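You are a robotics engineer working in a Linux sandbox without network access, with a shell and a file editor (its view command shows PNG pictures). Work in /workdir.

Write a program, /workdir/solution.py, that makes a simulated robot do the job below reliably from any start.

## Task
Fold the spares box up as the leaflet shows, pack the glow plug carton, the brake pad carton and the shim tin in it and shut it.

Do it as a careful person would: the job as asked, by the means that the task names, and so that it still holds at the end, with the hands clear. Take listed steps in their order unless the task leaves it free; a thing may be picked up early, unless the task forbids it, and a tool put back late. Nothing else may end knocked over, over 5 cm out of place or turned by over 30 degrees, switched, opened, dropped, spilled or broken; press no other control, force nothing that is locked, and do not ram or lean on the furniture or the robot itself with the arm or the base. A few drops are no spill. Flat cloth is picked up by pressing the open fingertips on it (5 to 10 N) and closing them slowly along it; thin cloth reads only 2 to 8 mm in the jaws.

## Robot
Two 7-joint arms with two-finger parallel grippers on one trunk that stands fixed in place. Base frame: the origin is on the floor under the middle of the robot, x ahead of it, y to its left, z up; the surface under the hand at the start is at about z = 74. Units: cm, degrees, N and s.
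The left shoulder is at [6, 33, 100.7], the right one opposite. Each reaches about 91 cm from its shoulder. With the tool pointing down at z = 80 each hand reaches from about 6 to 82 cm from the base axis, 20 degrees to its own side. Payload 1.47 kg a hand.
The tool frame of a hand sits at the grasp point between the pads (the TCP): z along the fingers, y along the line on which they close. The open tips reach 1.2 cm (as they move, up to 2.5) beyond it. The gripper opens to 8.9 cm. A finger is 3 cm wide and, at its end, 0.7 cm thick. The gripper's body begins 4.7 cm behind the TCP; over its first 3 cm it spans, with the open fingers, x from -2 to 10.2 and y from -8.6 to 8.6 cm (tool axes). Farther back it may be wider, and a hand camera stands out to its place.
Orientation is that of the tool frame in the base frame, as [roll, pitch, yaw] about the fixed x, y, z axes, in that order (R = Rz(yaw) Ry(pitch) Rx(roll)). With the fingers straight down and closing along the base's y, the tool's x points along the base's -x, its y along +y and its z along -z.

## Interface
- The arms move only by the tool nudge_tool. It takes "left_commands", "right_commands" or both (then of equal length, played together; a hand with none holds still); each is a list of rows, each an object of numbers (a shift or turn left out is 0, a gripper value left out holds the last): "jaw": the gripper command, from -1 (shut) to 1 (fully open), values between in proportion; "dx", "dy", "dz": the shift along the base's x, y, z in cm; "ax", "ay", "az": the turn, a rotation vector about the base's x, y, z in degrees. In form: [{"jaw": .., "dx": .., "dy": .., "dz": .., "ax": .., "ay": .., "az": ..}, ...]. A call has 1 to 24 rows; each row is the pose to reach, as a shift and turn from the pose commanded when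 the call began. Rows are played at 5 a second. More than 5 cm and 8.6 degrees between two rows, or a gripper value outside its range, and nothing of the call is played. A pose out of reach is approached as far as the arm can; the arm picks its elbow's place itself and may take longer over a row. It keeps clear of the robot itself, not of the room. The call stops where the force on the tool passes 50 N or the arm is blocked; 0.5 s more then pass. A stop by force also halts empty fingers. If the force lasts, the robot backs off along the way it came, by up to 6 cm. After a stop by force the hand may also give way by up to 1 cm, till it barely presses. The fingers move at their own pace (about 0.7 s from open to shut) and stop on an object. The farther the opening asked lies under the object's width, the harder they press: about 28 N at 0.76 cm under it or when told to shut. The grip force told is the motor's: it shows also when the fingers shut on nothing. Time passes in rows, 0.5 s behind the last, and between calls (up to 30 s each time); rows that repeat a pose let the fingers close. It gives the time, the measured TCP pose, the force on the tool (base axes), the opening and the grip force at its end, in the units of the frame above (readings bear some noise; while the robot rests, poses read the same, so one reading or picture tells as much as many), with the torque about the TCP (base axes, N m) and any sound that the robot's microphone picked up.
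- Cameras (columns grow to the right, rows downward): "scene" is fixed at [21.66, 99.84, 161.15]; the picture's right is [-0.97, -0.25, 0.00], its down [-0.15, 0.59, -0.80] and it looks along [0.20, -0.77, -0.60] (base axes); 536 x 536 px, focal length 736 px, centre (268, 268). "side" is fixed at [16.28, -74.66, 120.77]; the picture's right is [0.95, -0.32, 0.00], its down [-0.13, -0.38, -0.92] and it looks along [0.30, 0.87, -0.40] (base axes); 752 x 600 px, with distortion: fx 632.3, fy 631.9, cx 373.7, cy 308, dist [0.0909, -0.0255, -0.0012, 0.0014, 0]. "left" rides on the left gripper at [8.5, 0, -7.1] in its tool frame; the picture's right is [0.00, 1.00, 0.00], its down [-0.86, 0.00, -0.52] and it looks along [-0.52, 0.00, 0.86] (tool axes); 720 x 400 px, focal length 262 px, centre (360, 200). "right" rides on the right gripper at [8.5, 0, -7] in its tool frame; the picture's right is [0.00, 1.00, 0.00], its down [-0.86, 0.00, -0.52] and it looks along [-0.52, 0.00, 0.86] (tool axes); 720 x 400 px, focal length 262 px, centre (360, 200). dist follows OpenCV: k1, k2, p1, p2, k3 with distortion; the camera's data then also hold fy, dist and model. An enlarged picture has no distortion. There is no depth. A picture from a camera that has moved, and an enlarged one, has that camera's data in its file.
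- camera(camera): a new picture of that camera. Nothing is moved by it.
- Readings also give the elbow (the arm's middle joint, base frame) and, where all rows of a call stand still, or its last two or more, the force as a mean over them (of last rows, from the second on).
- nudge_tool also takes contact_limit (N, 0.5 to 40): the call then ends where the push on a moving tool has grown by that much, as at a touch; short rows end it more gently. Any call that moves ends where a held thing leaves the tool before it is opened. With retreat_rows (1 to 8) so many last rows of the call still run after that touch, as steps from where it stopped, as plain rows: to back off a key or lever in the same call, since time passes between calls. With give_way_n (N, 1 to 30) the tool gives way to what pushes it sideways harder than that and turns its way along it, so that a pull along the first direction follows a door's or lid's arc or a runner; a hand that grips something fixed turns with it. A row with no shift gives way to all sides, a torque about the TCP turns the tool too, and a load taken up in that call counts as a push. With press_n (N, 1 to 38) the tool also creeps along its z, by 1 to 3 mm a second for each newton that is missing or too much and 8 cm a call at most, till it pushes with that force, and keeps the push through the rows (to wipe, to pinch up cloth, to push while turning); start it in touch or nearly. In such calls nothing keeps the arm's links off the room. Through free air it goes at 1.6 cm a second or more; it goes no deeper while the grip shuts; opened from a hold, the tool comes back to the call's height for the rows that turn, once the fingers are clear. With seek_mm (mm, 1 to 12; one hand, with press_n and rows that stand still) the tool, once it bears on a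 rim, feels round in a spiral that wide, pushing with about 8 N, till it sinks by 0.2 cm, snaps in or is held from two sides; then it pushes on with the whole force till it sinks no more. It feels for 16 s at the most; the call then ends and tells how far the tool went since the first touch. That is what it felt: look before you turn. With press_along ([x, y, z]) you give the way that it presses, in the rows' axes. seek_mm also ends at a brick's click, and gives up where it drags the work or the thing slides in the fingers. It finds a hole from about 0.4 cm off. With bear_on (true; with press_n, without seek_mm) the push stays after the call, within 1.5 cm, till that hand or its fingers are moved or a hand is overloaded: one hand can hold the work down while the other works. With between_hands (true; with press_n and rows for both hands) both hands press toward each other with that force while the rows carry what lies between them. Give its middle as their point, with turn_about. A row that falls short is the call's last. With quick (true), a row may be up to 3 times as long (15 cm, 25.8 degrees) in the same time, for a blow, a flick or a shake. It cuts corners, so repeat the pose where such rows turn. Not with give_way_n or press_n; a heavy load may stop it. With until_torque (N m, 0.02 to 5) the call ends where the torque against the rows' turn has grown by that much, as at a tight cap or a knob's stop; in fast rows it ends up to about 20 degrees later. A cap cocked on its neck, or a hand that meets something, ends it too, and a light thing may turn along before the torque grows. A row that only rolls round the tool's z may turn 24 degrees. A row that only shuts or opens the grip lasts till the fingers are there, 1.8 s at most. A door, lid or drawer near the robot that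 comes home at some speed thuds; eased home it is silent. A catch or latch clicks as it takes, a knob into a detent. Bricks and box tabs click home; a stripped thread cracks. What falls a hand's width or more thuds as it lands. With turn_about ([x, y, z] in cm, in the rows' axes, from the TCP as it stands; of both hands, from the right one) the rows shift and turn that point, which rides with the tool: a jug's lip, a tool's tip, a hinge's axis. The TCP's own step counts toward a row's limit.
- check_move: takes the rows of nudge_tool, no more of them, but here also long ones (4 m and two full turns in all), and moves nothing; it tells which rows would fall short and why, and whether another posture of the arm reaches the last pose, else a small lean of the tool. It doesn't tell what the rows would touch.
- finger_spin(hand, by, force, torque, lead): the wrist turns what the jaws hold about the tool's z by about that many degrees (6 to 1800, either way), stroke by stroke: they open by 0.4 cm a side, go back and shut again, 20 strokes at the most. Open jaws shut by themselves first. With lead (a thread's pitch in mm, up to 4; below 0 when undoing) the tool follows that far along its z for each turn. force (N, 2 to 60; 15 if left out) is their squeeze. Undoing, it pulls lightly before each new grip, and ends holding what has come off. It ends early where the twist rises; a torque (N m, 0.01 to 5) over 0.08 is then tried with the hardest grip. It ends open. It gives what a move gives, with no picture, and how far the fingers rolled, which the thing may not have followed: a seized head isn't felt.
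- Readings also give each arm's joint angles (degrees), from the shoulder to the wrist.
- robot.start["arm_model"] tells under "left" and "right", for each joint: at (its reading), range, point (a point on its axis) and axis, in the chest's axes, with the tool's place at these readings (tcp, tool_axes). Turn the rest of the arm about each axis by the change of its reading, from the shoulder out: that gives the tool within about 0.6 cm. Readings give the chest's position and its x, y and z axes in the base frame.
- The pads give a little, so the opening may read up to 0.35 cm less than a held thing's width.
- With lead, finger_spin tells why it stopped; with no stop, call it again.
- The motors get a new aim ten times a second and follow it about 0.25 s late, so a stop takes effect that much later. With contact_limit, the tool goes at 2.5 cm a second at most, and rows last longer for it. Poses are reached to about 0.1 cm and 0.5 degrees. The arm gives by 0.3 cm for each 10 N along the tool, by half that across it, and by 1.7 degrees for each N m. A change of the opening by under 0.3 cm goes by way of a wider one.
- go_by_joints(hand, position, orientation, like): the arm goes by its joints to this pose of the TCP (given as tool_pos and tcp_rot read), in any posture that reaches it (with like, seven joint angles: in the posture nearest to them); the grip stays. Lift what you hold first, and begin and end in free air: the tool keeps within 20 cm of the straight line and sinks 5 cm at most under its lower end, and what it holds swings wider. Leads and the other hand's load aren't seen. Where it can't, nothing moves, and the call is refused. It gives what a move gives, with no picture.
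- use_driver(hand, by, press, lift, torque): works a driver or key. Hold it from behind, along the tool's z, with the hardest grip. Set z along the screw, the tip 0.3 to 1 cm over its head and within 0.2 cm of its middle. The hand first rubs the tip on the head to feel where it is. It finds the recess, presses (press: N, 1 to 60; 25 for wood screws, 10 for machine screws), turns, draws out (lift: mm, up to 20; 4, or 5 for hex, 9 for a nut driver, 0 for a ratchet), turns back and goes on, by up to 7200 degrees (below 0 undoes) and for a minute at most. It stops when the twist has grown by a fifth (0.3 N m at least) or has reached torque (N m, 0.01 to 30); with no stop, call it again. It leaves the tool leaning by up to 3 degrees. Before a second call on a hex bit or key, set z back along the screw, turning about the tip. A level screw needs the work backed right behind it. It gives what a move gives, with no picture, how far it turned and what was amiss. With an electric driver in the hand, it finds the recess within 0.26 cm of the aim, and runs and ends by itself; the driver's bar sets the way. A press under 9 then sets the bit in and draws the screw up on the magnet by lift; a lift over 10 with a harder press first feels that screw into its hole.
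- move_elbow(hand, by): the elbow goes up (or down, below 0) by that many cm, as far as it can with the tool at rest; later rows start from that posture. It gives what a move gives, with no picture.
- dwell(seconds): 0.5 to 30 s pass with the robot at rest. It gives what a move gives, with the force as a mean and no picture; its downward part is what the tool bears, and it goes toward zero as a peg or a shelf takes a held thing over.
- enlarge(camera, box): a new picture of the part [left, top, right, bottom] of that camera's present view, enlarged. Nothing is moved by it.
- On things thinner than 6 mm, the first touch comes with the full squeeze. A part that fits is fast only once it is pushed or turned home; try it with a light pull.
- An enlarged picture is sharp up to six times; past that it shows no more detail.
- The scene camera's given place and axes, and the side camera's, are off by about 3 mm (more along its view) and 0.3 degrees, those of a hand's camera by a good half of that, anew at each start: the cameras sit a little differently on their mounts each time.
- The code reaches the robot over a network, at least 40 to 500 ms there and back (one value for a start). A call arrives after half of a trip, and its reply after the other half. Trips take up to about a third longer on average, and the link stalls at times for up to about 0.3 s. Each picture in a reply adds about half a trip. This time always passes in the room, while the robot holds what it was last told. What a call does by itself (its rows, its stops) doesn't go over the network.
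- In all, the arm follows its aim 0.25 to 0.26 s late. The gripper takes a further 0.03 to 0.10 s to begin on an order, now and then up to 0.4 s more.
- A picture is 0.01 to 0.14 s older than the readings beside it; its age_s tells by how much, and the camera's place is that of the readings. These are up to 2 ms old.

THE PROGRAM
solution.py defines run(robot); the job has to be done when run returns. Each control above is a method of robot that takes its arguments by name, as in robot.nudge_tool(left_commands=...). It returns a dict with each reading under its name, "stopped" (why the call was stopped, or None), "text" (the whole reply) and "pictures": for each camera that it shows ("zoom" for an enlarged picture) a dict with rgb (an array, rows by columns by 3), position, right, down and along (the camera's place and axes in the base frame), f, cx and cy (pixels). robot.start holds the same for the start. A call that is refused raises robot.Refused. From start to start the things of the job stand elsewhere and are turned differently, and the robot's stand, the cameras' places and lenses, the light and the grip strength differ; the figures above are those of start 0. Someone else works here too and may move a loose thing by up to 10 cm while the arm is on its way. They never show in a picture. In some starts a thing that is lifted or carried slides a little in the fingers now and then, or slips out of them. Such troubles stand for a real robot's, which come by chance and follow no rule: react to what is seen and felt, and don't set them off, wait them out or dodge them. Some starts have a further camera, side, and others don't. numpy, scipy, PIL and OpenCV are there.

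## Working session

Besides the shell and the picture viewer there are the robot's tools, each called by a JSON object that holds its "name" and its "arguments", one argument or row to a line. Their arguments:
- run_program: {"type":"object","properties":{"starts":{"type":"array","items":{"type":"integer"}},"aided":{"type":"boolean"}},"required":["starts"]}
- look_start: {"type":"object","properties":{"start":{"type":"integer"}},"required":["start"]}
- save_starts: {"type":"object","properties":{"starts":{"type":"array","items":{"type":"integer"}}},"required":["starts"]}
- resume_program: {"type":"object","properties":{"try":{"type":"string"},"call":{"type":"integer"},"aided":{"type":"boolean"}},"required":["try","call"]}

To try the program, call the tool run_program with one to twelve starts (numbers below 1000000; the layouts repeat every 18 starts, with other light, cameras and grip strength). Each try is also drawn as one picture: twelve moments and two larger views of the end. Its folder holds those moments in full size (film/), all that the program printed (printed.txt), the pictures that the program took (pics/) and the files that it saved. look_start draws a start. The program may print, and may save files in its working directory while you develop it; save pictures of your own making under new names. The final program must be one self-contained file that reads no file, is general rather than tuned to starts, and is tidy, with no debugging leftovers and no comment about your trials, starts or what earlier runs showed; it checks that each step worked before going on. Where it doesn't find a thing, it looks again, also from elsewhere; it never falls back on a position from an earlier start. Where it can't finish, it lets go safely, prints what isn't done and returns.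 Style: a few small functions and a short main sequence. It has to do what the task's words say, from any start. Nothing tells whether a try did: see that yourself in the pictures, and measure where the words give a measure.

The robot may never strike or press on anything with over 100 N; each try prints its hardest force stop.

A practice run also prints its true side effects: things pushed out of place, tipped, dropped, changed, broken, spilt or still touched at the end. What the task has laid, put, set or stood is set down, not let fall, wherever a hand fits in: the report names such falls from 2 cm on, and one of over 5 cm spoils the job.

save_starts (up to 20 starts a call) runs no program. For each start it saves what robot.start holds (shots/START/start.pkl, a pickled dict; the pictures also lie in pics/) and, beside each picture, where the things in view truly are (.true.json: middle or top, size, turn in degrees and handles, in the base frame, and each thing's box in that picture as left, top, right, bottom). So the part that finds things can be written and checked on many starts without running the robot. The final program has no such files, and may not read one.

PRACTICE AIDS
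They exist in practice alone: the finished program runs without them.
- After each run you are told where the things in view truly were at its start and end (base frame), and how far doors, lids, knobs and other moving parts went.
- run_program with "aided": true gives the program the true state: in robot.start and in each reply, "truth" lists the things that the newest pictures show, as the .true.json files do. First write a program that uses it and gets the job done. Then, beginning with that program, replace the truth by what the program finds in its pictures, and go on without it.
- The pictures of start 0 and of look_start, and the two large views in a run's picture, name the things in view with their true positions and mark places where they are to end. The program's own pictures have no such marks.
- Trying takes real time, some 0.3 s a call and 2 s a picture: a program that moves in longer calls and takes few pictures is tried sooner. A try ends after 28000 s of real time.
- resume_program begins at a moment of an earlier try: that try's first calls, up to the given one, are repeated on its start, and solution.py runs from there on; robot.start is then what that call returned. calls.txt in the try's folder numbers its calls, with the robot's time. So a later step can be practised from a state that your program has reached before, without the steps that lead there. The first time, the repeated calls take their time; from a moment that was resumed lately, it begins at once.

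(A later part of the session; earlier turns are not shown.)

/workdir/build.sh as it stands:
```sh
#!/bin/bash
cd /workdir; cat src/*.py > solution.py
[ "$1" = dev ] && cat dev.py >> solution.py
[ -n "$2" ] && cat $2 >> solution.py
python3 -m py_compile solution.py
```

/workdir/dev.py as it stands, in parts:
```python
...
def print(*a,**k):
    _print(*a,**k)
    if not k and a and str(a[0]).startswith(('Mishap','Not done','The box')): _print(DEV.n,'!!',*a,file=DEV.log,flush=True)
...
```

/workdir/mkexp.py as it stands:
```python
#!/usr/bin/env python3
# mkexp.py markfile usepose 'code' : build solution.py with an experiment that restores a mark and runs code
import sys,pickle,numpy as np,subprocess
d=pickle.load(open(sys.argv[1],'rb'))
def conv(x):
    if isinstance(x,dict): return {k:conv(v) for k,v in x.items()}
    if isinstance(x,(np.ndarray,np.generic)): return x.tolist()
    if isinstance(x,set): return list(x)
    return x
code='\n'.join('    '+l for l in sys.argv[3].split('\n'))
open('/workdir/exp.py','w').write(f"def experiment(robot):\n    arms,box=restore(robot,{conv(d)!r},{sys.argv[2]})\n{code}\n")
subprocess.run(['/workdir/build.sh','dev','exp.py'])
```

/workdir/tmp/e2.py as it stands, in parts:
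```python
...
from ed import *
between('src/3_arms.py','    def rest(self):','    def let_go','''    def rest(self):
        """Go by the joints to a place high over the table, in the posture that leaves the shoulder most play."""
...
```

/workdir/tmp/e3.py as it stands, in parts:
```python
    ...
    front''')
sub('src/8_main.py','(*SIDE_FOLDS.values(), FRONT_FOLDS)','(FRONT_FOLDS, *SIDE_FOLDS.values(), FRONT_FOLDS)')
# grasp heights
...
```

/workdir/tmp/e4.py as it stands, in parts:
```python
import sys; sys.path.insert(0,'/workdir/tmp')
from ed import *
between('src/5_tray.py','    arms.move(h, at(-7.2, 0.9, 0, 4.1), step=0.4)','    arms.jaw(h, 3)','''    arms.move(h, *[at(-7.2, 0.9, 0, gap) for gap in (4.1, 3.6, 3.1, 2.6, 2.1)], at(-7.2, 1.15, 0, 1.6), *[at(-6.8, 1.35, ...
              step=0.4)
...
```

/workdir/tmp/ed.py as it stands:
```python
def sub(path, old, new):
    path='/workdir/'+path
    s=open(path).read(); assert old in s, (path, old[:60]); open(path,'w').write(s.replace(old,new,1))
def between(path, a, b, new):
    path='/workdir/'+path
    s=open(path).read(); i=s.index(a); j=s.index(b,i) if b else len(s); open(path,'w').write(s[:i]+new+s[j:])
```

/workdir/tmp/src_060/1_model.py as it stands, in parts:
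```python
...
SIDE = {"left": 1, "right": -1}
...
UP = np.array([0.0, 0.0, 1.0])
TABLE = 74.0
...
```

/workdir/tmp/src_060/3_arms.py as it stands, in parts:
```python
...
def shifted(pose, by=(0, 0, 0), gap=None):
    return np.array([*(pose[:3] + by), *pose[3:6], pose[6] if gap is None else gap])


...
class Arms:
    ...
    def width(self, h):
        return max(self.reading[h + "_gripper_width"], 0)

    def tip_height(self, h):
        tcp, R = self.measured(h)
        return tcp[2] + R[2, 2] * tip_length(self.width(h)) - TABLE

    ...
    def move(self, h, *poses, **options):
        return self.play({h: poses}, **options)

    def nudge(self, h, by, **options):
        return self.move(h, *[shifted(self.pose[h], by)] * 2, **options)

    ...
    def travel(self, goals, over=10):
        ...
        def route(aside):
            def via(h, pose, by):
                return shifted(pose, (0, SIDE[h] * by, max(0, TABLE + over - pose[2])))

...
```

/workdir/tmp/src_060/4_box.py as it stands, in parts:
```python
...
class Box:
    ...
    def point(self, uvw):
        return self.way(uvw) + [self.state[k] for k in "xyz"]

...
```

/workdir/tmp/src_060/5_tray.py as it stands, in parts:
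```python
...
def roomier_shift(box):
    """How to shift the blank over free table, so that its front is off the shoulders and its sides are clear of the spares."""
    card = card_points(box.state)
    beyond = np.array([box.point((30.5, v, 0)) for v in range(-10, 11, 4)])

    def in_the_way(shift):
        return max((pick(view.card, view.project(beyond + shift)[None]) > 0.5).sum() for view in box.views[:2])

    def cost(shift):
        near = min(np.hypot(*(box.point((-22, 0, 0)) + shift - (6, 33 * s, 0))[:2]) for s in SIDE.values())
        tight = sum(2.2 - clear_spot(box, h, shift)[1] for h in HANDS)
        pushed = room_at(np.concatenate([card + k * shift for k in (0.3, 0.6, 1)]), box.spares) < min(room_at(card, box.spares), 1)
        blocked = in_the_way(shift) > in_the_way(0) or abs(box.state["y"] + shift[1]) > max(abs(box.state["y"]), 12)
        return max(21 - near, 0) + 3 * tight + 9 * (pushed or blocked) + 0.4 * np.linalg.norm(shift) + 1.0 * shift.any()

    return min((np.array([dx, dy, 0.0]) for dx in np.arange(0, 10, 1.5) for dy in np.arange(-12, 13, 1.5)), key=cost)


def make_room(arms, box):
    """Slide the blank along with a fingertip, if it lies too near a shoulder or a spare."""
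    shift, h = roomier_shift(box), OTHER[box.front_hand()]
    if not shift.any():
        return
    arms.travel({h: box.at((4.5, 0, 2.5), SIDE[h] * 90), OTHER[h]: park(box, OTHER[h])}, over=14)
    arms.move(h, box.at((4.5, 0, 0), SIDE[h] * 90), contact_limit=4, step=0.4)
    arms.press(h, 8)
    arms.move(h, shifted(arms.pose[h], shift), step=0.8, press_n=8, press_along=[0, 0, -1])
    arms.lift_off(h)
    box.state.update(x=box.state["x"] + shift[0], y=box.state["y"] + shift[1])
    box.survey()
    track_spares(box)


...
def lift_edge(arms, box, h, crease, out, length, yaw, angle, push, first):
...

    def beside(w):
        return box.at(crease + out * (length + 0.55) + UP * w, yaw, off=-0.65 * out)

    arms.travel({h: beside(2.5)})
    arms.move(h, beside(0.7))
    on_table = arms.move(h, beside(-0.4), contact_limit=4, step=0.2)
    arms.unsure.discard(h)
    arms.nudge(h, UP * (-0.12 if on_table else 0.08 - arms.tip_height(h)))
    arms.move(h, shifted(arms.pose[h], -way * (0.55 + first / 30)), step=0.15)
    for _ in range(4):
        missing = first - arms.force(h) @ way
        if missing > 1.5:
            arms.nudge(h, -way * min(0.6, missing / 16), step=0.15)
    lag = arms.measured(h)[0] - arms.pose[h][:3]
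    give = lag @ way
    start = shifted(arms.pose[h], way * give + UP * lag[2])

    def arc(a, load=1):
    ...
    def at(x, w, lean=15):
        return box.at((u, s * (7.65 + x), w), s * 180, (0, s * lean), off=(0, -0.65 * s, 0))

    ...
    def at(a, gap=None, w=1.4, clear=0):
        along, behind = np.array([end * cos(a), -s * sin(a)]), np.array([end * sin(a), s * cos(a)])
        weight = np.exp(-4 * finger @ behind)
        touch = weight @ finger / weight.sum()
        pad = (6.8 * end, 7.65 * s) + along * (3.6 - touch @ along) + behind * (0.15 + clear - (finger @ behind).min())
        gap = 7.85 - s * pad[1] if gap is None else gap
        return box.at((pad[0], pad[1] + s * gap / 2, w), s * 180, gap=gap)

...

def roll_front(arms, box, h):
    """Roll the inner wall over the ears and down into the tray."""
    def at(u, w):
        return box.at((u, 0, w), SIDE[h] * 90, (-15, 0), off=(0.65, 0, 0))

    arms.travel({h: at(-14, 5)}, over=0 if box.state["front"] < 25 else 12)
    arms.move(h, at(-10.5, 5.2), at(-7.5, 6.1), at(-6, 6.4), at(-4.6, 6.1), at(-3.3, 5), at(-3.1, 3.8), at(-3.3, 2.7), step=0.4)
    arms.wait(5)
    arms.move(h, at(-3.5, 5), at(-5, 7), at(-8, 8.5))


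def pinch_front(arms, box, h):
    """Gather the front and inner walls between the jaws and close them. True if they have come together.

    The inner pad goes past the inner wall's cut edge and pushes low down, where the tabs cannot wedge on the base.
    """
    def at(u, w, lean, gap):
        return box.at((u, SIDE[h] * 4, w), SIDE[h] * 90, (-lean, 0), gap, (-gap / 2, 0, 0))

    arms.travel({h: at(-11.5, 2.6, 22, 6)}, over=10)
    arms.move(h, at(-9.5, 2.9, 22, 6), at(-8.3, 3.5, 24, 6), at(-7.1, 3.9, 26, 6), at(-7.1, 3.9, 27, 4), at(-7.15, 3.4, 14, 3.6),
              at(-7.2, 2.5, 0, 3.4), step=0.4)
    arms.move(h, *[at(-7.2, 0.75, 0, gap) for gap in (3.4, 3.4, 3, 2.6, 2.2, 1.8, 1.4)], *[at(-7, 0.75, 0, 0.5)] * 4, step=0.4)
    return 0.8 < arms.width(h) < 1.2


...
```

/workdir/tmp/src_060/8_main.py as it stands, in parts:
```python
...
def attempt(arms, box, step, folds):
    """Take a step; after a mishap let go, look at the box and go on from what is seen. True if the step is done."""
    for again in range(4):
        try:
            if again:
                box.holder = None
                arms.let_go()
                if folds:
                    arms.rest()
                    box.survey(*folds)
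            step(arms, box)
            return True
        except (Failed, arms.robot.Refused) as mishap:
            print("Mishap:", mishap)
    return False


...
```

```bash
cd /workdir; python3 - <<'E'
import sys; sys.path.insert(0,'/workdir/tmp')
from ed import sub
sub('src/5_tray.py','''    """How to shift the blank over free table, so that its front is off the shoulders and its sides are clear of the spares."""''',
'''    """How to shift the blank over free table, so that its front is off the robot and its sides are clear of the spares."""''')
sub('src/5_tray.py','''        near = min(np.hypot(*(box.point((-22, 0, 0)) + shift - (6, 33 * s, 0))[:2]) for s in SIDE.values())
''','''        wrist = box.point((-22, 0, 0)) + shift
        near = max(17.5 - wrist[0], 0) + max(22 - np.hypot(wrist[0] - 6, 33 - abs(wrist[1])), 0)
''')
sub('src/5_tray.py','return max(21 - near, 0) + 3 * tight','return near + 3 * tight')
sub('src/5_tray.py','''    arms.nudge(h, UP * (-0.12 if on_table else 0.08 - arms.tip_height(h)))
    arms.move(h, shifted(arms.pose[h], -way * (0.55 + first / 30)), step=0.15)
''','''    arms.nudge(h, UP * -0.12)
    arms.move(h, shifted(arms.pose[h], -way * (0.55 + first / 30)), step=0.15)
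    if not on_table:
        arms.nudge(h, UP * (0.08 - arms.tip_height(h)), step=0.15)
''')
sub('src/3_arms.py','return shifted(pose, (0, SIDE[h] * by, max(0, TABLE + over - pose[2])))','return shifted(pose, (by / 2 * (pose[0] < 35), SIDE[h] * by, max(0, TABLE + over - pose[2])))')
sub('src/8_main.py','for again in range(4):','for again in range(6):')
E
./mkexp.py $(ls runs/060_start13/mark*_lock_front.pkl | head -1) False 'h="left"
def at(u, w, lean, gap):
    return box.at((u, SIDE[h] * 4, w), SIDE[h] * 90, (-lean, 0), gap, (-gap / 2, 0, 0))
arms.pose[h]=at(-7,0.75,0,0.5)
arms.move(h,*[at(-7,1.05,0,0.2)]*3)
arms.move(h,*[at(-7,1.35,0,0.2)]*3)
arms.move(h,*[at(-7,1.35,0,0.0)]*3)
arms.move(h,*[at(-7,1.35,0,0.5)]*3)
press_front(arms,box,h)'; grep -n "pinch_front" runs/060_start13/log.txt | head -5; sed -n 126,131p runs/060_start13/calls.txt | cut -c1-150
```

```text
124:125 pinch_front l(-8.7,3.9,3.8)w6.04    lj(-68,-27)
125:126 pinch_front l(-5.5,4.0,2.8)F(-1,-1,3)w3.45 LS=89 RF=90 FW=91 WT=81 IW=41   lj(-91,-22)
126:127 pinch_front l(-5.5,4.1,2.5)F(-1,0,2) WT=85   lj(-96,-22)
127:128 pinch_front l(-6.4,4.0,0.8)F(5,-1,4)w1.80 FW=88 WT=79 IW=88   lj(-95,-24)
137:139 pinch_front l(-8.7,4.1,3.8)w6.03 FW=44   lj(-88,-20)
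126 271.7 s nudge_tool
127 272.4 s nudge_tool
128 276.0 s nudge_tool
129 277.6 s nudge_tool
130 278.5 s nudge_tool
131 280.3 s nudge_tool
```

{"name": "resume_program", "arguments": {
  "try": "060_start13",
  "call": 128,
  "aided": true
}}

```text
start 13: the program ran to its end; ended at 297 s after 14 calls; force stops 0; side effects: none; picture: runs/061_start13/film.png
truly, at the start (base frame, cm): spares box middle [45.2, -3.0, 74.1], turned -60.0 degrees; glow plug carton middle [41.8, 18.2, 74.9], turned -18.0 degrees; spares box inside top [45.3, -2.9, 74.3], turned -60.0 degrees; brake pad carton middle [56.2, 20.7, 74.9], turned 12.0 degrees; shim tin middle [44.5, -24.3, 74.9], turned 170.0 degrees; spares box left back ear middle [48.4, 10.1, 74.1], turned to 0.0 degrees (shut 90.0, open 0.0); spares box left lid wing middle [56.8, 13.8, 74.1], turned to 0.0 degrees (shut 90.0, open 0.0); spares box left side middle [40.3, 5.5, 74.1], turned to 0.0 degrees (shut 90.0, open 0.0); spares box right front ear middle [41.8, -16.3, 74.1], turned to -0.0 degrees (shut 90.0, open 0.0); spares box back wall middle [53.3, 1.6, 74.1], turned to -0.0 degrees (shut 90.0, open 0.0); spares box lid middle [60.9, 6.0, 74.1], turned to 0.0 degrees (shut 90.0, open 0.0); spares box right side middle [50.1, -11.5, 74.1], turned to 0.0 degrees (shut 90.0, open 0.0); spares box front wall middle [37.1, -7.7, 74.1], turned to -0.0 degrees (shut 90.0, open 0.0); spares box wall top middle [34.9, -8.9, 74.1], turned to -0.0 degrees (shut 90.0, open 0.0); spares box inner wall middle [32.8, -10.1, 74.1], turned to 0.0 degrees (shut 90.0, open 0.0); spares box left front ear middle [32.1, 0.7, 74.1], turned to -0.0 degrees (shut 90.0, open 0.0)
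truly, at the end (base frame, cm): spares box middle [45.1, -2.9, 74.2], turned -61.0 degrees; glow plug carton middle [41.8, 18.2, 74.9], turned -18.0 degrees; spares box inside top [45.2, -2.8, 74.3], turned -61.0 degrees; brake pad carton middle [56.2, 20.7, 74.9], turned 12.0 degrees; shim tin middle [44.5, -24.3, 74.9], turned 170.0 degrees; spares box left front ear middle [36.7, -1.9, 76.3], turned to 89.5 degrees (shut 90.0, open 0.0); spares box wall top middle [39.1, -6.2, 78.5], turned to 90.1 degrees (shut 90.0, open 0.0); spares box inner wall middle [39.4, -6.0, 76.3], turned to 89.0 degrees (shut 90.0, open 0.0); spares box front wall middle [38.8, -6.4, 76.3], turned to 89.3 degrees (shut 90.0, open 0.0); spares box left side middle [41.4, 3.8, 76.3], turned to 89.2 degrees (shut 90.0, open 0.0); spares box right front ear middle [41.5, -10.6, 76.3], turned to 89.5 degrees (shut 90.0, open 0.0); spares box left back ear middle [48.5, 5.0, 76.3], turned to 89.4 degrees (shut 90.0, open 0.0); spares box right side middle [48.8, -9.6, 76.3], turned to 89.6 degrees (shut 90.0, open 0.0); spares box right back ear middle [53.6, -4.2, 76.3], turned to 88.2 degrees (shut 90.0, open 0.0); spares box back wall middle [53.2, 1.6, 74.2], turned to -0.1 degrees (shut 90.0, open 0.0); spares box lid middle [60.9, 5.8, 74.2], turned to 0.1 degrees (shut 90.0, open 0.0)
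truly, parts that move: spares box left back ear turns from 90 (shut) to 0 (open) degrees: 0 at the start, -26.1 to 162.3 on the way, 89.4 at the end; spares box left lid wing turns from 90 (shut) to 0 (open) degrees: 0 at the start, 0 to 0 on the way, 0 at the end; spares box left side turns from 90 (shut) to 0 (open) degrees: 0 at the start, 0 to 145.3 on the way, 89.2 at the end; spares box right front ear turns from 90 (shut) to 0 (open) degrees: -0 at the start, -30.1 to 165.8 on the way, 89.5 at the end; spares box back wall turns from 90 (shut) to 0 (open) degrees: -0 at the start, -0.1 to 0.4 on the way, -0.1 at the end; spares box lid turns from 90 (shut) to 0 (open) degrees: 0 at the start, -0.2 to 0.1 on the way, 0.1 at the end; spares box right side turns from 90 (shut) to 0 (open) degrees: 0 at the start, 0 to 147 on the way, 89.6 at the end; spares box front wall turns from 90 (shut) to 0 (open) degrees: -0 at the start, -0.2 to 90.7 on the way, 89.3 at the end
END real 37s LS=89 RS=90 LF=90 RF=90 LB=89 RB=88 FW=90 WT=90 IW=90
```

```bash
cd /workdir; cat runs/061_start13/log.txt | cut -c1-150; ./mkexp.py $(ls runs/060_start14/mark*_lock_front.pkl | head -1) False 'h="left"
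def at(u, w, lean, gap):
    return box.at((u, SIDE[h] * 4, w), SIDE[h] * 90, (-lean, 0), gap, (-gap / 2, 0, 0))
arms.pose[h]=at(-7,0.75,0,0.5)
arms.move(h,*[at(-7,1.05,0,0.2)]*3)
arms.move(h,*[at(-7,1.35,0,0.2)]*3)
arms.move(h,*[at(-7,1.35,0,0.0)]*3)
arms.move(h,*[at(-7,1.35,0,0.5)]*3)
press_front(arms,box,h)'
```

```text
1 experiment l(-6.6,4.0,0.9)F(3,-4,-2)w0.92 FW=90 WT=71 IW=109   lj(-95,-24)
2 experiment l(-6.6,4.1,0.9)F(3,-5,-8)w0.99    lj(-95,-24)
3 experiment l(-6.6,4.1,0.9)F(4,-6,-9)w0.99    lj(-95,-24)
4 experiment l(-6.6,4.2,0.9)F(2,-4,-8)w0.99    lj(-95,-24)
5 press_front l(-6.6,4.1,1.2)w1.03 WT=77 IW=102   lj(-109,-16)
6 press_front l(-6.6,4.1,1.3)    lj(-108,-16)
7 release r(2.6,-3.1,2.4)   
8 press_front r(-6.7,-4.8,8.0)   
9 press_front r(-6.7,-4.4,5.6) WT=80 IW=100  STOP:row 11 (right hand): the force on the tool changed by as much as
10 press_front r(-6.6,-4.4,5.5)F(-7,-2,27) WT=83 IW=98   heard: click, click
11 press_front l(-6.6,4.1,1.2)w1.47 RF=91 WT=90 IW=90   lj(-108,-16)
12 press_front r(-6.5,-4.4,5.4)F(-6,-2,30)   
13 press_front r(-6.8,-4.4,7.7) RF=90  
14 press_front r(4.0,-17.0,20.6)w8.83   
END real 37s LS=89 RS=90 LF=90 RF=90 LB=89 RB=88 FW=90 WT=90 IW=90
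```

{"name": "resume_program", "arguments": {
  "try": "060_start14",
  "call": 141,
  "aided": true
}}

```text
start 14: the program ran to its end; ended at 368 s after 14 calls; force stops 0; side effects: none; picture: runs/062_start14/film.png
truly, at the start (base frame, cm): spares box middle [40.5, 1.7, 74.1], turned -74.0 degrees; glow plug carton middle [55.0, 20.3, 74.9], turned 96.0 degrees; spares box inside top [40.7, 1.7, 74.3], turned -74.0 degrees; brake pad carton middle [29.0, 19.8, 74.9], turned -76.0 degrees; shim tin middle [36.2, -22.4, 74.9], turned -163.0 degrees; spares box left back ear middle [46.8, 13.6, 74.1], turned to 0.0 degrees (shut 90.0, open 0.0); spares box left lid wing middle [55.9, 15.1, 74.1], turned to 0.0 degrees (shut 90.0, open 0.0); spares box right side middle [43.1, -7.8, 74.1], turned to 0.0 degrees (shut 90.0, open 0.0); spares box left side middle [37.9, 11.1, 74.1], turned to 0.0 degrees (shut 90.0, open 0.0); spares box right back ear middle [52.0, -5.3, 74.1], turned to 0.0 degrees (shut 90.0, open 0.0); spares box right front ear middle [33.9, -10.3, 74.1], turned to -0.0 degrees (shut 90.0, open 0.0); spares box back wall middle [49.5, 4.2, 74.1], turned to -0.0 degrees (shut 90.0, open 0.0); spares box lid middle [58.0, 6.5, 74.1], turned to 0.0 degrees (shut 90.0, open 0.0); spares box front wall middle [31.5, -0.8, 74.1], turned to -0.0 degrees (shut 90.0, open 0.0); spares box lid flap middle [66.0, 8.8, 74.1], turned to 0.0 degrees (shut 90.0, open 0.0); spares box wall top middle [29.1, -1.5, 74.1], turned to -0.0 degrees (shut 90.0, open 0.0)
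truly, at the end (base frame, cm): spares box middle [40.7, 1.8, 74.2], turned -75.0 degrees; glow plug carton middle [55.0, 20.3, 74.9], turned 96.0 degrees; spares box inside top [40.8, 1.9, 74.3], turned -75.0 degrees; brake pad carton middle [29.0, 19.8, 74.9], turned -76.0 degrees; shim tin middle [36.2, -22.4, 74.9], turned -163.0 degrees; spares box left front ear middle [32.8, 4.8, 76.3], turned to 89.5 degrees (shut 90.0, open 0.0); spares box wall top middle [34.1, 0.0, 78.5], turned to 87.6 degrees (shut 90.0, open 0.0); spares box inner wall middle [34.4, 0.1, 76.4], turned to 91.4 degrees (shut 90.0, open 0.0); spares box front wall middle [33.7, -0.1, 76.3], turned to 89.3 degrees (shut 90.0, open 0.0); spares box left side middle [38.6, 9.3, 76.3], turned to 89.1 degrees (shut 90.0, open 0.0); spares box right front ear middle [35.4, -4.7, 76.3], turned to 89.5 degrees (shut 90.0, open 0.0); spares box left back ear middle [45.8, 8.7, 76.3], turned to 91.2 degrees (shut 90.0, open 0.0); spares box right side middle [42.7, -5.5, 76.3], turned to 90.0 degrees (shut 90.0, open 0.0); spares box right back ear middle [48.5, -1.4, 76.3], turned to 92.1 degrees (shut 90.0, open 0.0); spares box back wall middle [49.7, 4.3, 74.2], turned to -0.1 degrees (shut 90.0, open 0.0); spares box lid middle [58.1, 6.7, 74.2], turned to 0.0 degrees (shut 90.0, open 0.0)
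truly, parts that move: spares box left back ear turns from 90 (shut) to 0 (open) degrees: 0 at the start, -26.8 to 162.9 on the way, 91.2 at the end; spares box left lid wing turns from 90 (shut) to 0 (open) degrees: 0 at the start, 0 to 0 on the way, -0 at the end; spares box right side turns from 90 (shut) to 0 (open) degrees: 0 at the start, 0 to 154.4 on the way, 90 at the end; spares box left side turns from 90 (shut) to 0 (open) degrees: 0 at the start, 0 to 145.6 on the way, 89.1 at the end; spares box right back ear turns from 90 (shut) to 0 (open) degrees: 0 at the start, -58.5 to 163.8 on the way, 92.1 at the end; spares box right front ear turns from 90 (shut) to 0 (open) degrees: -0 at the start, -58.6 to 162.1 on the way, 89.5 at the end; spares box back wall turns from 90 (shut) to 0 (open) degrees: -0 at the start, -0.1 to 0.6 on the way, -0.1 at the end; spares box lid turns from 90 (shut) to 0 (open) degrees: 0 at the start, -0.2 to 0.1 on the way, 0 at the end
END real 43s LS=89 RS=90 LF=90 RF=90 LB=91 RB=92 FW=90 WT=87 IW=92
```

```bash
cd /workdir; cat runs/062_start14/log.txt | cut -c1-150
```

```text
1 experiment l(-6.4,4.0,0.8)F(4,-1,-0)w1.07 WT=70 IW=108   lj(-75,-17)
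2 experiment l(-6.4,4.1,0.8)F(5,-5,-10)w0.93 FW=90   lj(-75,-16)
3 experiment l(-6.5,4.1,0.8)F(6,-5,-11)w0.93    lj(-74,-16)
4 experiment l(-6.4,4.1,0.9)F(3,-4,-10)w0.93    lj(-74,-16)
5 press_front l(-6.5,4.0,1.2)F(2,-0,-2)w1.12 WT=76 IW=103   lj(-89,-7)
6 press_front l(-6.5,4.0,1.2)    lj(-89,-7)
7 release r(2.7,-2.8,2.7)   
8 press_front r(-6.8,-4.5,8.0)   
9 press_front r(-6.7,-4.7,5.7) WT=79  STOP:row 11 (right hand): the force on the tool changed by as much as
10 press_front r(-6.6,-4.7,5.5)F(-6,-1,27) WT=82 IW=99   heard: click, click
11 press_front l(-6.6,4.0,1.2)w1.54 RF=91 WT=87 IW=92   lj(-89,-7)
12 press_front r(-6.5,-4.7,5.5)F(-7,-1,30)   
13 press_front r(-6.5,-4.9,8.2) RF=90  
14 press_front r(3.9,-16.8,20.3)w8.85   
END real 43s LS=89 RS=90 LF=90 RF=90 LB=91 RB=92 FW=90 WT=87 IW=92
```

```bash
cd /workdir; python3 - <<'E'
import sys; sys.path.insert(0,'/workdir/tmp')
from ed import sub
sub('src/5_tray.py','''step=0.4)
    return 0.8 < arms.width(h) < 1.2''','''step=0.4)
    if arms.width(h) > 1.2:
        arms.move(h, *[at(-7, 1.1, 0, 0.2)] * 5)
    return 0.8 < arms.width(h) < 1.2''')
sub('src/5_tray.py','''    The inner pad goes past the inner wall's cut edge and pushes low down, where the tabs cannot wedge on the base.
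''','''    The inner pad goes past the inner wall's cut edge and pushes low down; if the tabs wedge on the base, it eases up.
''')
sub('src/5_tray.py','''            roll_front(arms, box, h)
            if pinch''','''            if box.state["top"] < 35:
                roll_front(arms, box, h)
            if pinch''')
E
./build.sh dev; python3 -c "
print([(s,s%18) for s in range(1008,1026)])"
```

```text
[(1008, 0), (1009, 1), (1010, 2), (1011, 3), (1012, 4), (1013, 5), (1014, 6), (1015, 7), (1016, 8), (1017, 9), (1018, 10), (1019, 11), (1020, 12), (1021, 13), (1022, 14), (1023, 15), (1024, 16), (1025, 17)]
```

{"name": "run_program", "arguments": {
  "starts": [1009,1010,1011,1013,1014,1015,1019,1020,1025,1018,1012,1008],
  "aided": true
}}

```text
start 1009: the program ran to its end; ended at 618 s after 309 calls; force stops 0; side effects: none; picture: runs/063_start1009/film.png
truly, at the start (base frame, cm): spares box middle [35.6, 21.8, 74.1], turned -121.0 degrees; glow plug carton middle [38.7, -4.2, 74.9], turned -165.0 degrees; spares box inside top [35.7, 21.7, 74.3], turned -121.0 degrees; brake pad carton middle [53.1, 30.3, 74.9], turned -140.0 degrees; shim tin middle [38.2, -12.8, 74.9], turned 45.0 degrees; spares box right lid wing middle [46.7, 4.7, 74.1], turned to 0.0 degrees (shut 90.0, open 0.0); spares box lid flap middle [58.1, 8.0, 74.1], turned to 0.0 degrees (shut 90.0, open 0.0); spares box left side middle [40.7, 30.2, 74.1], turned to 0.0 degrees (shut 90.0, open 0.0); spares box left front ear middle [32.5, 35.2, 74.1], turned to -0.0 degrees (shut 90.0, open 0.0); spares box lid middle [51.0, 12.4, 74.1], turned to 0.0 degrees (shut 90.0, open 0.0); spares box right back ear middle [38.3, 8.7, 74.1], turned to 0.0 degrees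 (shut 90.0, open 0.0); spares box left back ear middle [48.6, 25.4, 74.1], turned to 0.0 degrees (shut 90.0, open 0.0); sealed bearing middle [51.5, -32.0, 74.4], turned -90.0 degrees; input shaft middle [66.0, -30.5, 78.3], turned -90.0 degrees; sealed bearing middle [57.5, -32.0, 74.4], turned -90.0 degrees; spares box back wall middle [43.5, 17.0, 74.1], turned to -0.0 degrees (shut 90.0, open 0.0)
truly, at the end (base frame, cm): spares box middle [37.7, 9.4, 74.1], turned -95.0 degrees; glow plug carton middle [35.7, 6.0, 75.2], turned 174.0 degrees; spares box inside top [37.9, 9.4, 74.3], turned -95.0 degrees; brake pad carton middle [36.7, 13.8, 75.2], turned 175.0 degrees; shim tin middle [41.0, 9.3, 75.2], turned 55.0 degrees; sealed bearing middle [51.5, -38.0, 74.4], turned -90.0 degrees; sealed bearing middle [51.5, -32.0, 74.4], turned -90.0 degrees; spares box left lid wing middle [38.6, 16.7, 76.9], turned to 87.2 degrees (shut 90.0, open 0.0); spares box left side middle [38.4, 17.1, 76.3], turned to 88.9 degrees (shut 90.0, open 0.0); sealed bearing middle [57.5, -38.0, 74.4], turned -90.0 degrees; spares box left front ear middle [31.4, 15.0, 76.3], turned to 89.5 degrees (shut 90.0, open 0.0); sealed bearing middle [57.5, -32.0, 74.4], turned -90.0 degrees; spares box left back ear middle [45.0, 14.1, 76.3], turned to 90.3 degrees (shut 90.0, open 0.0); spares box wall top middle [30.9, 10.0, 78.5], turned to 81.2 degrees (shut 90.0, open 0.0); spares box lid middle [38.2, 9.4, 78.5], turned to 89.3 degrees (shut 90.0, open 0.0); spares box lid flap middle [31.6, 10.0, 76.8], turned to 89.5 degrees (shut 90.0, open 0.0)
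truly, parts that move: spares box right lid wing turns from 90 (shut) to 0 (open) degrees: 0 at the start, -1.7 to 87.2 on the way, 87.2 at the end; spares box lid flap turns from 90 (shut) to 0 (open) degrees: 0 at the start, 0 to 103.6 on the way, 89.5 at the end; spares box left side turns from 90 (shut) to 0 (open) degrees: 0 at the start, 0 to 144.1 on the way, 88.9 at the end; spares box left front ear turns from 90 (shut) to 0 (open) degrees: -0 at the start, -22.9 to 161.4 on the way, 89.5 at the end; spares box lid turns from 90 (shut) to 0 (open) degrees: 0 at the start, -0.2 to 89.3 on the way, 89.3 at the end; spares box right back ear turns from 90 (shut) to 0 (open) degrees: 0 at the start, -25.9 to 162.3 on the way, 89.8 at the end; spares box left back ear turns from 90 (shut) to 0 (open) degrees: 0 at the start, -22.9 to 164.1 on the way, 90.3 at the end; spares box back wall turns from 90 (shut) to 0 (open) degrees: -0 at the start, -0.7 to 90.6 on the way, 90.4 at the end
Mishap: a place is out of reach
The box is packed and shut.
END real 957s RS=88 RF=90 RB=90 LS=88 LF=90 LB=92 WT=81 IW=99 FW=91 BW=91 LID=89 RW=86 LW=86 FL=90

start 1010: the program ran to its end; ended at 580 s after 267 calls; force stops 0; side effects: none; picture: runs/063_start1010/film.png
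truly, at the start (base frame, cm): spares box middle [43.9, -8.0, 74.1], turned -110.0 degrees; glow plug carton middle [38.7, 12.2, 74.9], turned -17.0 degrees; spares box inside top [44.1, -8.0, 74.3], turned -110.0 degrees; brake pad carton middle [49.2, 12.3, 74.9], turned 144.0 degrees; shim tin middle [43.5, -26.2, 74.9], turned 8.0 degrees; spares box right side middle [40.6, -17.2, 74.1], turned to 0.0 degrees (shut 90.0, open 0.0); spares box right back ear middle [49.4, -20.3, 74.1], turned to 0.0 degrees (shut 90.0, open 0.0); spares box right front ear middle [31.7, -14.0, 74.1], turned to -0.0 degrees (shut 90.0, open 0.0); spares box left front ear middle [38.2, 4.5, 74.1], turned to -0.0 degrees (shut 90.0, open 0.0); spares box left side middle [47.2, 1.3, 74.1], turned to 0.0 degrees (shut 90.0, open 0.0); spares box wall top middle [32.8, -4.0, 74.1], turned to -0.0 degrees (shut 90.0, open 0.0); spares box front wall middle [35.1, -4.9, 74.1], turned to -0.0 degrees (shut 90.0, open 0.0); spares box right lid wing middle [58.3, -22.4, 74.1], turned to 0.0 degrees (shut 90.0, open 0.0); spares box inner wall middle [30.5, -3.2, 74.1], turned to 0.0 degrees (shut 90.0, open 0.0); spares box back wall middle [52.7, -11.1, 74.1], turned to -0.0 degrees (shut 90.0, open 0.0); spares box left back ear middle [55.9, -1.8, 74.1], turned to 0.0 degrees (shut 90.0, open 0.0)
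truly, at the end (base frame, cm): spares box middle [38.8, -6.1, 74.1], turned -96.0 degrees; glow plug carton middle [36.2, -9.8, 75.2], turned -6.0 degrees; spares box inside top [39.0, -6.1, 74.3], turned -96.0 degrees; brake pad carton middle [37.7, -2.1, 75.2], turned 173.0 degrees; shim tin middle [42.0, -6.1, 75.2], turned 16.0 degrees; sealed bearing middle [56.5, -47.0, 74.4], turned -90.0 degrees; spares box right lid wing middle [38.3, -13.4, 76.8], turned to 87.2 degrees (shut 90.0, open 0.0); spares box right side middle [38.0, -13.7, 76.3], turned to 89.0 degrees (shut 90.0, open 0.0); sealed bearing middle [56.5, -53.0, 74.4], turned -90.0 degrees; spares box right back ear middle [45.0, -12.0, 76.3], turned to 89.9 degrees (shut 90.0, open 0.0); spares box right front ear middle [31.5, -10.4, 76.3], turned to 89.5 degrees (shut 90.0, open 0.0); sealed bearing middle [62.5, -47.0, 74.4], turned -90.0 degrees; sealed bearing middle [62.5, -53.0, 74.4], turned -90.0 degrees; spares box lid middle [39.3, -6.2, 78.5], turned to 90.6 degrees (shut 90.0, open 0.0); spares box wall top middle [32.0, -5.4, 78.5], turned to 86.5 degrees (shut 90.0, open 0.0); spares box lid flap middle [32.7, -5.5, 76.7], turned to 87.9 degrees (shut 90.0, open 0.0)
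truly, parts that move: spares box right side turns from 90 (shut) to 0 (open) degrees: 0 at the start, 0 to 145 on the way, 89 at the end; spares box right back ear turns from 90 (shut) to 0 (open) degrees: 0 at the start, -25.2 to 163.1 on the way, 89.9 at the end; spares box right front ear turns from 90 (shut) to 0 (open) degrees: -0 at the start, -25.2 to 162.7 on the way, 89.5 at the end; spares box left front ear turns from 90 (shut) to 0 (open) degrees: -0 at the start, -25.5 to 160.9 on the way, 89.5 at the end; spares box left side turns from 90 (shut) to 0 (open) degrees: 0 at the start, 0 to 145.1 on the way, 89 at the end; spares box wall top turns from 90 (shut) to 0 (open) degrees: -0 at the start, -0 to 88.5 on the way, 86.5 at the end; spares box front wall turns from 90 (shut) to 0 (open) degrees: -0 at the start, -0.3 to 90.7 on the way, 89.4 at the end; spares box right lid wing turns from 90 (shut) to 0 (open) degrees: 0 at the start, 0 to 93.2 on the way, 87.2 at the end
The box is packed and shut.
END real 884s LS=89 LF=90 LB=91 RS=89 RF=89 RB=91 WT=86 IW=94 FW=90 BW=91 LID=91 RW=86 LW=86 FL=88

start 1011: the program ran to its end; ended at 553 s after 270 calls; force stops 0; side effects: none; picture: runs/063_start1011/film.png
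truly, at the start (base frame, cm): spares box middle [45.0, -7.3, 74.1], turned -82.0 degrees; glow plug carton middle [36.4, 11.9, 74.9], turned 73.0 degrees; spares box inside top [45.2, -7.2, 74.3], turned -82.0 degrees; brake pad carton middle [54.0, 11.3, 74.9], turned -55.0 degrees; shim tin middle [41.3, -29.1, 74.9], turned 78.0 degrees; spares box left side middle [43.7, 2.5, 74.1], turned to 0.0 degrees (shut 90.0, open 0.0); spares box left back ear middle [52.9, 3.7, 74.1], turned to 0.0 degrees (shut 90.0, open 0.0); spares box left front ear middle [34.2, 1.2, 74.1], turned to -0.0 degrees (shut 90.0, open 0.0); spares box right front ear middle [36.8, -18.2, 74.1], turned to -0.0 degrees (shut 90.0, open 0.0); spares box left lid wing middle [62.0, 3.9, 74.1], turned to 0.0 degrees (shut 90.0, open 0.0); spares box right side middle [46.3, -17.0, 74.1], turned to 0.0 degrees (shut 90.0, open 0.0); spares box back wall middle [54.2, -6.0, 74.1], turned to -0.0 degrees (shut 90.0, open 0.0); spares box front wall middle [35.7, -8.5, 74.1], turned to -0.0 degrees (shut 90.0, open 0.0); spares box wall top middle [33.3, -8.8, 74.1], turned to -0.0 degrees (shut 90.0, open 0.0); spares box inner wall middle [30.8, -9.2, 74.1], turned to 0.0 degrees (shut 90.0, open 0.0); spares box right back ear middle [55.5, -15.7, 74.1], turned to 0.0 degrees (shut 90.0, open 0.0)
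truly, at the end (base frame, cm): spares box middle [39.4, -5.7, 74.1], turned -94.0 degrees; glow plug carton middle [37.4, -9.3, 75.2], turned -4.0 degrees; spares box inside top [39.6, -5.7, 74.3], turned -94.0 degrees; brake pad carton middle [38.1, -1.2, 75.2], turned -4.0 degrees; shim tin middle [42.6, -5.6, 75.2], turned 90.0 degrees; sealed bearing middle [56.5, -52.0, 74.4], turned -90.0 degrees; spares box right lid wing middle [39.2, -13.0, 76.9], turned to 87.2 degrees (shut 90.0, open 0.0); spares box right side middle [38.9, -13.4, 76.3], turned to 88.9 degrees (shut 90.0, open 0.0); sealed bearing middle [56.5, -58.0, 74.4], turned -90.0 degrees; spares box right front ear middle [32.3, -10.2, 76.3], turned to 89.5 degrees (shut 90.0, open 0.0); spares box right back ear middle [45.9, -11.4, 76.3], turned to 89.5 degrees (shut 90.0, open 0.0); sealed bearing middle [62.5, -52.0, 74.4], turned -90.0 degrees; spares box lid middle [39.9, -5.7, 78.5], turned to 90.2 degrees (shut 90.0, open 0.0); spares box wall top middle [32.6, -5.2, 78.5], turned to 81.6 degrees (shut 90.0, open 0.0); spares box lid flap middle [33.3, -5.3, 76.8], turned to 88.3 degrees (shut 90.0, open 0.0); sealed bearing middle [62.5, -58.0, 74.4], turned -90.0 degrees
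truly, parts that move: spares box left side turns from 90 (shut) to 0 (open) degrees: 0 at the start, 0 to 142.5 on the way, 88.9 at the end; spares box left back ear turns from 90 (shut) to 0 (open) degrees: 0 at the start, -18.5 to 163 on the way, 89.6 at the end; spares box left front ear turns from 90 (shut) to 0 (open) degrees: -0 at the start, -18.5 to 163.7 on the way, 89.5 at the end; spares box right front ear turns from 90 (shut) to 0 (open) degrees: -0 at the start, -24.4 to 163.2 on the way, 89.5 at the end; spares box left lid wing turns from 90 (shut) to 0 (open) degrees: 0 at the start, -0.8 to 88.8 on the way, 87.2 at the end; spares box right side turns from 90 (shut) to 0 (open) degrees: 0 at the start, 0 to 144.7 on the way, 88.9 at the end; spares box back wall turns from 90 (shut) to 0 (open) degrees: -0 at the start, -0.8 to 90.6 on the way, 89.6 at the end; spares box front wall turns from 90 (shut) to 0 (open) degrees: -0 at the start, -0.1 to 90.9 on the way, 89.5 at the end
The box is packed and shut.
END real 851s LS=89 LF=90 LB=90 RS=89 RF=90 RB=90 WT=82 IW=99 FW=89 BW=91 LID=90 LW=86 RW=86 FL=89

start 1013: the program ran to its end; ended at 562 s after 265 calls; force stops 0; side effects: none; picture: runs/063_start1013/film.png
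truly, at the start (base frame, cm): spares box middle [36.6, -3.4, 74.1], turned -88.0 degrees; glow plug carton middle [25.4, 14.5, 74.9], turned -111.0 degrees; spares box inside top [36.8, -3.4, 74.3], turned -88.0 degrees; brake pad carton middle [39.3, 14.4, 74.9], turned 124.0 degrees; shim tin middle [32.3, -27.6, 74.9], turned -106.0 degrees; spares box left back ear middle [45.5, 6.7, 74.1], turned to 0.0 degrees (shut 90.0, open 0.0); spares box right side middle [37.0, -13.3, 74.1], turned to 0.0 degrees (shut 90.0, open 0.0); spares box right back ear middle [46.2, -12.9, 74.1], turned to 0.0 degrees (shut 90.0, open 0.0); spares box left side middle [36.3, 6.4, 74.1], turned to 0.0 degrees (shut 90.0, open 0.0); spares box left lid wing middle [54.7, 6.0, 74.1], turned to 0.0 degrees (shut 90.0, open 0.0); spares box right front ear middle [27.4, -13.6, 74.1], turned to -0.0 degrees (shut 90.0, open 0.0); spares box right lid wing middle [55.3, -11.6, 74.1], turned to 0.0 degrees (shut 90.0, open 0.0); spares box left front ear middle [26.7, 6.0, 74.1], turned to -0.0 degrees (shut 90.0, open 0.0); spares box back wall middle [45.9, -3.1, 74.1], turned to -0.0 degrees (shut 90.0, open 0.0); spares box front wall middle [27.3, -3.8, 74.1], turned to -0.0 degrees (shut 90.0, open 0.0); spares box lid middle [54.7, -2.8, 74.1], turned to 0.0 degrees (shut 90.0, open 0.0)
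truly, at the end (base frame, cm): spares box middle [35.4, -3.7, 74.1], turned -91.0 degrees; glow plug carton middle [33.5, -7.7, 75.2], turned 179.0 degrees; spares box inside top [35.6, -3.7, 74.3], turned -91.0 degrees; brake pad carton middle [33.9, 0.2, 75.2], turned 179.0 degrees; shim tin middle [38.8, -3.5, 75.2], turned -92.0 degrees; sealed bearing middle [51.5, -47.0, 74.4], turned -90.0 degrees; sealed bearing middle [51.5, -53.0, 74.4], turned -90.0 degrees; sealed bearing middle [57.5, -47.0, 74.4], turned -90.0 degrees; sealed bearing middle [57.5, -53.0, 74.4], turned -90.0 degrees; spares box right lid wing middle [35.6, -11.0, 76.8], turned to 87.3 degrees (shut 90.0, open 0.0); spares box right side middle [35.3, -11.4, 76.3], turned to 89.0 degrees (shut 90.0, open 0.0); input shaft middle [66.0, -45.5, 78.3], turned -90.0 degrees; spares box right back ear middle [42.2, -9.1, 76.3], turned to 89.5 degrees (shut 90.0, open 0.0); spares box right front ear middle [28.5, -8.5, 76.3], turned to 89.5 degrees (shut 90.0, open 0.0); geared output shaft middle [66.0, -52.5, 77.3], turned -90.0 degrees; spares box lid middle [36.0, -3.7, 78.4], turned to 91.0 degrees (shut 90.0, open 0.0)
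truly, parts that move: spares box left back ear turns from 90 (shut) to 0 (open) degrees: 0 at the start, -24.4 to 162.7 on the way, 90.3 at the end; spares box right side turns from 90 (shut) to 0 (open) degrees: 0 at the start, 0 to 145.8 on the way, 89 at the end; spares box right back ear turns from 90 (shut) to 0 (open) degrees: 0 at the start, -27.4 to 161.6 on the way, 89.5 at the end; spares box left side turns from 90 (shut) to 0 (open) degrees: 0 at the start, 0 to 144.7 on the way, 89 at the end; spares box left lid wing turns from 90 (shut) to 0 (open) degrees: 0 at the start, -0.5 to 98.7 on the way, 87.3 at the end; spares box right front ear turns from 90 (shut) to 0 (open) degrees: -0 at the start, -27.5 to 161.3 on the way, 89.5 at the end; spares box right lid wing turns from 90 (shut) to 0 (open) degrees: 0 at the start, -0.2 to 94.3 on the way, 87.3 at the end; spares box left front ear turns from 90 (shut) to 0 (open) degrees: -0 at the start, -24.4 to 162.6 on the way, 89.5 at the end
The box is packed and shut.
END real 865s LS=88 LF=90 LB=91 RS=89 RF=90 RB=90 WT=88 IW=91 FW=90 BW=89 LID=91 LW=86 RW=87 FL=89

start 1014: the program ran to its end; ended at 593 s after 272 calls; force stops 0; side effects: none; picture: runs/063_start1014/film.png
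truly, at the start (base frame, cm): spares box middle [40.1, 2.1, 74.1], turned -113.0 degrees; glow plug carton middle [46.2, 20.2, 74.9], turned 123.0 degrees; spares box inside top [40.2, 2.1, 74.3], turned -113.0 degrees; brake pad carton middle [39.7, 20.4, 74.9], turned -98.0 degrees; shim tin middle [36.1, -19.6, 74.9], turned 100.0 degrees; spares box left front ear middle [35.3, 14.9, 74.1], turned to -0.0 degrees (shut 90.0, open 0.0); spares box left side middle [44.0, 11.2, 74.1], turned to 0.0 degrees (shut 90.0, open 0.0); spares box left back ear middle [52.5, 7.4, 74.1], turned to 0.0 degrees (shut 90.0, open 0.0); spares box front wall middle [31.5, 5.9, 74.1], turned to -0.0 degrees (shut 90.0, open 0.0); spares box right side middle [36.2, -6.9, 74.1], turned to 0.0 degrees (shut 90.0, open 0.0); spares box wall top middle [29.2, 6.9, 74.1], turned to -0.0 degrees (shut 90.0, open 0.0); spares box right back ear middle [44.7, -10.5, 74.1], turned to 0.0 degrees (shut 90.0, open 0.0); spares box inner wall middle [27.0, 7.8, 74.1], turned to 0.0 degrees (shut 90.0, open 0.0); spares box right front ear middle [27.4, -3.0, 74.1], turned to -0.0 degrees (shut 90.0, open 0.0); spares box back wall middle [48.6, -1.6, 74.1], turned to -0.0 degrees (shut 90.0, open 0.0); spares box right lid wing middle [53.4, -13.3, 74.1], turned to 0.0 degrees (shut 90.0, open 0.0)
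truly, at the end (base frame, cm): spares box middle [35.6, 2.2, 74.1], turned -93.0 degrees; glow plug carton middle [32.5, -1.2, 75.2], turned 87.0 degrees; spares box inside top [35.8, 2.2, 74.3], turned -93.0 degrees; brake pad carton middle [34.3, 6.5, 75.2], turned 177.0 degrees; shim tin middle [39.2, 1.7, 75.2], turned 112.0 degrees; sealed bearing middle [51.5, -42.0, 74.4], turned -90.0 degrees; sealed bearing middle [51.5, -48.0, 74.4], turned -90.0 degrees; sealed bearing middle [57.5, -42.0, 74.4], turned -90.0 degrees; sealed bearing middle [57.5, -48.0, 74.4], turned -90.0 degrees; input shaft middle [66.0, -40.5, 78.3], turned -90.0 degrees; spares box left side middle [36.0, 9.9, 76.3], turned to 89.0 degrees (shut 90.0, open 0.0); spares box left lid wing middle [36.2, 9.4, 76.8], turned to 87.3 degrees (shut 90.0, open 0.0); geared output shaft middle [66.0, -47.5, 77.3], turned -90.0 degrees; spares box left front ear middle [29.1, 7.5, 76.3], turned to 89.5 degrees (shut 90.0, open 0.0); spares box left back ear middle [42.7, 7.0, 76.3], turned to 89.7 degrees (shut 90.0, open 0.0); spares box right side middle [35.2, -5.5, 76.3], turned to 89.0 degrees (shut 90.0, open 0.0)
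truly, parts that move: spares box left front ear turns from 90 (shut) to 0 (open) degrees: -0 at the start, -27.9 to 162.4 on the way, 89.5 at the end; spares box left side turns from 90 (shut) to 0 (open) degrees: 0 at the start, 0 to 146.5 on the way, 89 at the end; spares box left back ear turns from 90 (shut) to 0 (open) degrees: 0 at the start, -27.9 to 163.2 on the way, 89.7 at the end; spares box front wall turns from 90 (shut) to 0 (open) degrees: -0 at the start, -0.2 to 90.7 on the way, 89.4 at the end; spares box right side turns from 90 (shut) to 0 (open) degrees: 0 at the start, 0 to 145.6 on the way, 89 at the end; spares box wall top turns from 90 (shut) to 0 (open) degrees: -0 at the start, -0 to 85.9 on the way, 85.9 at the end; spares box right back ear turns from 90 (shut) to 0 (open) degrees: 0 at the start, -26.8 to 163.3 on the way, 89.5 at the end; spares box inner wall turns from 90 (shut) to 0 (open) degrees: 0 at the start, 0 to 109.5 on the way, 94.6 at the end
The box is packed and shut.
END real 904s RS=88 RF=90 RB=90 LS=88 LF=90 LB=90 WT=86 IW=95 FW=91 BW=91 LID=90 RW=86 LW=86 FL=88

start 1015: the program ran to its end; ended at 561 s after 268 calls; force stops 0; side effects: none; picture: runs/063_start1015/film.png
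truly, at the start (base frame, cm): spares box middle [42.6, -8.4, 74.1], turned -106.0 degrees; glow plug carton middle [41.4, 12.8, 74.9], turned -34.0 degrees; spares box inside top [42.8, -8.4, 74.3], turned -106.0 degrees; brake pad carton middle [24.2, 13.1, 74.9], turned 51.0 degrees; shim tin middle [43.2, -28.2, 74.9], turned -26.0 degrees; spares box right back ear middle [48.8, -20.3, 74.1], turned to 0.0 degrees (shut 90.0, open 0.0); spares box right side middle [39.9, -17.8, 74.1], turned to 0.0 degrees (shut 90.0, open 0.0); spares box right lid wing middle [57.9, -21.9, 74.1], turned to 0.0 degrees (shut 90.0, open 0.0); spares box back wall middle [51.6, -10.9, 74.1], turned to -0.0 degrees (shut 90.0, open 0.0); spares box right front ear middle [30.8, -15.2, 74.1], turned to -0.0 degrees (shut 90.0, open 0.0); spares box lid middle [60.0, -13.3, 74.1], turned to 0.0 degrees (shut 90.0, open 0.0); spares box left front ear middle [36.1, 3.7, 74.1], turned to -0.0 degrees (shut 90.0, open 0.0); spares box left side middle [45.3, 1.1, 74.1], turned to 0.0 degrees (shut 90.0, open 0.0); sealed bearing middle [51.5, -47.0, 74.4], turned -90.0 degrees; spares box front wall middle [33.6, -5.8, 74.1], turned to -0.0 degrees (shut 90.0, open 0.0); spares box wall top middle [31.2, -5.1, 74.1], turned to -0.0 degrees (shut 90.0, open 0.0)
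truly, at the end (base frame, cm): spares box middle [37.7, -5.7, 74.1], turned -94.0 degrees; glow plug carton middle [35.5, -9.7, 75.2], turned -4.0 degrees; spares box inside top [37.8, -5.7, 74.3], turned -94.0 degrees; brake pad carton middle [36.2, -1.5, 75.2], turned -4.0 degrees; shim tin middle [40.7, -5.5, 75.2], turned -15.0 degrees; sealed bearing middle [51.5, -47.0, 74.4], turned -90.0 degrees; sealed bearing middle [51.5, -53.0, 74.4], turned -90.0 degrees; sealed bearing middle [57.5, -47.0, 74.4], turned -90.0 degrees; spares box right lid wing middle [37.4, -13.0, 76.8], turned to 87.2 degrees (shut 90.0, open 0.0); spares box right side middle [37.1, -13.4, 76.3], turned to 89.0 degrees (shut 90.0, open 0.0); sealed bearing middle [57.5, -53.0, 74.4], turned -90.0 degrees; spares box right back ear middle [44.1, -11.4, 76.3], turned to 89.8 degrees (shut 90.0, open 0.0); spares box right front ear middle [30.5, -10.2, 76.3], turned to 89.5 degrees (shut 90.0, open 0.0); input shaft middle [66.0, -45.5, 78.3], turned -90.0 degrees; spares box lid middle [38.1, -5.8, 78.5], turned to 89.6 degrees (shut 90.0, open 0.0); geared output shaft middle [66.0, -52.5, 77.3], turned -90.0 degrees
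truly, parts that move: spares box right back ear turns from 90 (shut) to 0 (open) degrees: 0 at the start, -27.9 to 162.8 on the way, 89.8 at the end; spares box right side turns from 90 (shut) to 0 (open) degrees: 0 at the start, 0 to 146.3 on the way, 89 at the end; spares box right lid wing turns from 90 (shut) to 0 (open) degrees: 0 at the start, 0 to 93 on the way, 87.2 at the end; spares box back wall turns from 90 (shut) to 0 (open) degrees: -0 at the start, -0.8 to 90.6 on the way, 90.4 at the end; spares box right front ear turns from 90 (shut) to 0 (open) degrees: -0 at the start, -27.9 to 163.5 on the way, 89.5 at the end; spares box lid turns from 90 (shut) to 0 (open) degrees: 0 at the start, -0.2 to 89.6 on the way, 89.6 at the end; spares box left front ear turns from 90 (shut) to 0 (open) degrees: -0 at the start, -27.9 to 161.4 on the way, 89.5 at the end; spares box left side turns from 90 (shut) to 0 (open) degrees: 0 at the start, 0 to 146.4 on the way, 89 at the end
The box is packed and shut.
END real 882s LS=88 LF=89 LB=90 RS=88 RF=89 RB=90 WT=87 IW=92 FW=90 BW=91 LID=90 RW=87 LW=87 FL=90

start 1019: the program ran to its end; ended at 603 s after 289 calls; force stops 0; side effects: none; picture: runs/063_start1019/film.png
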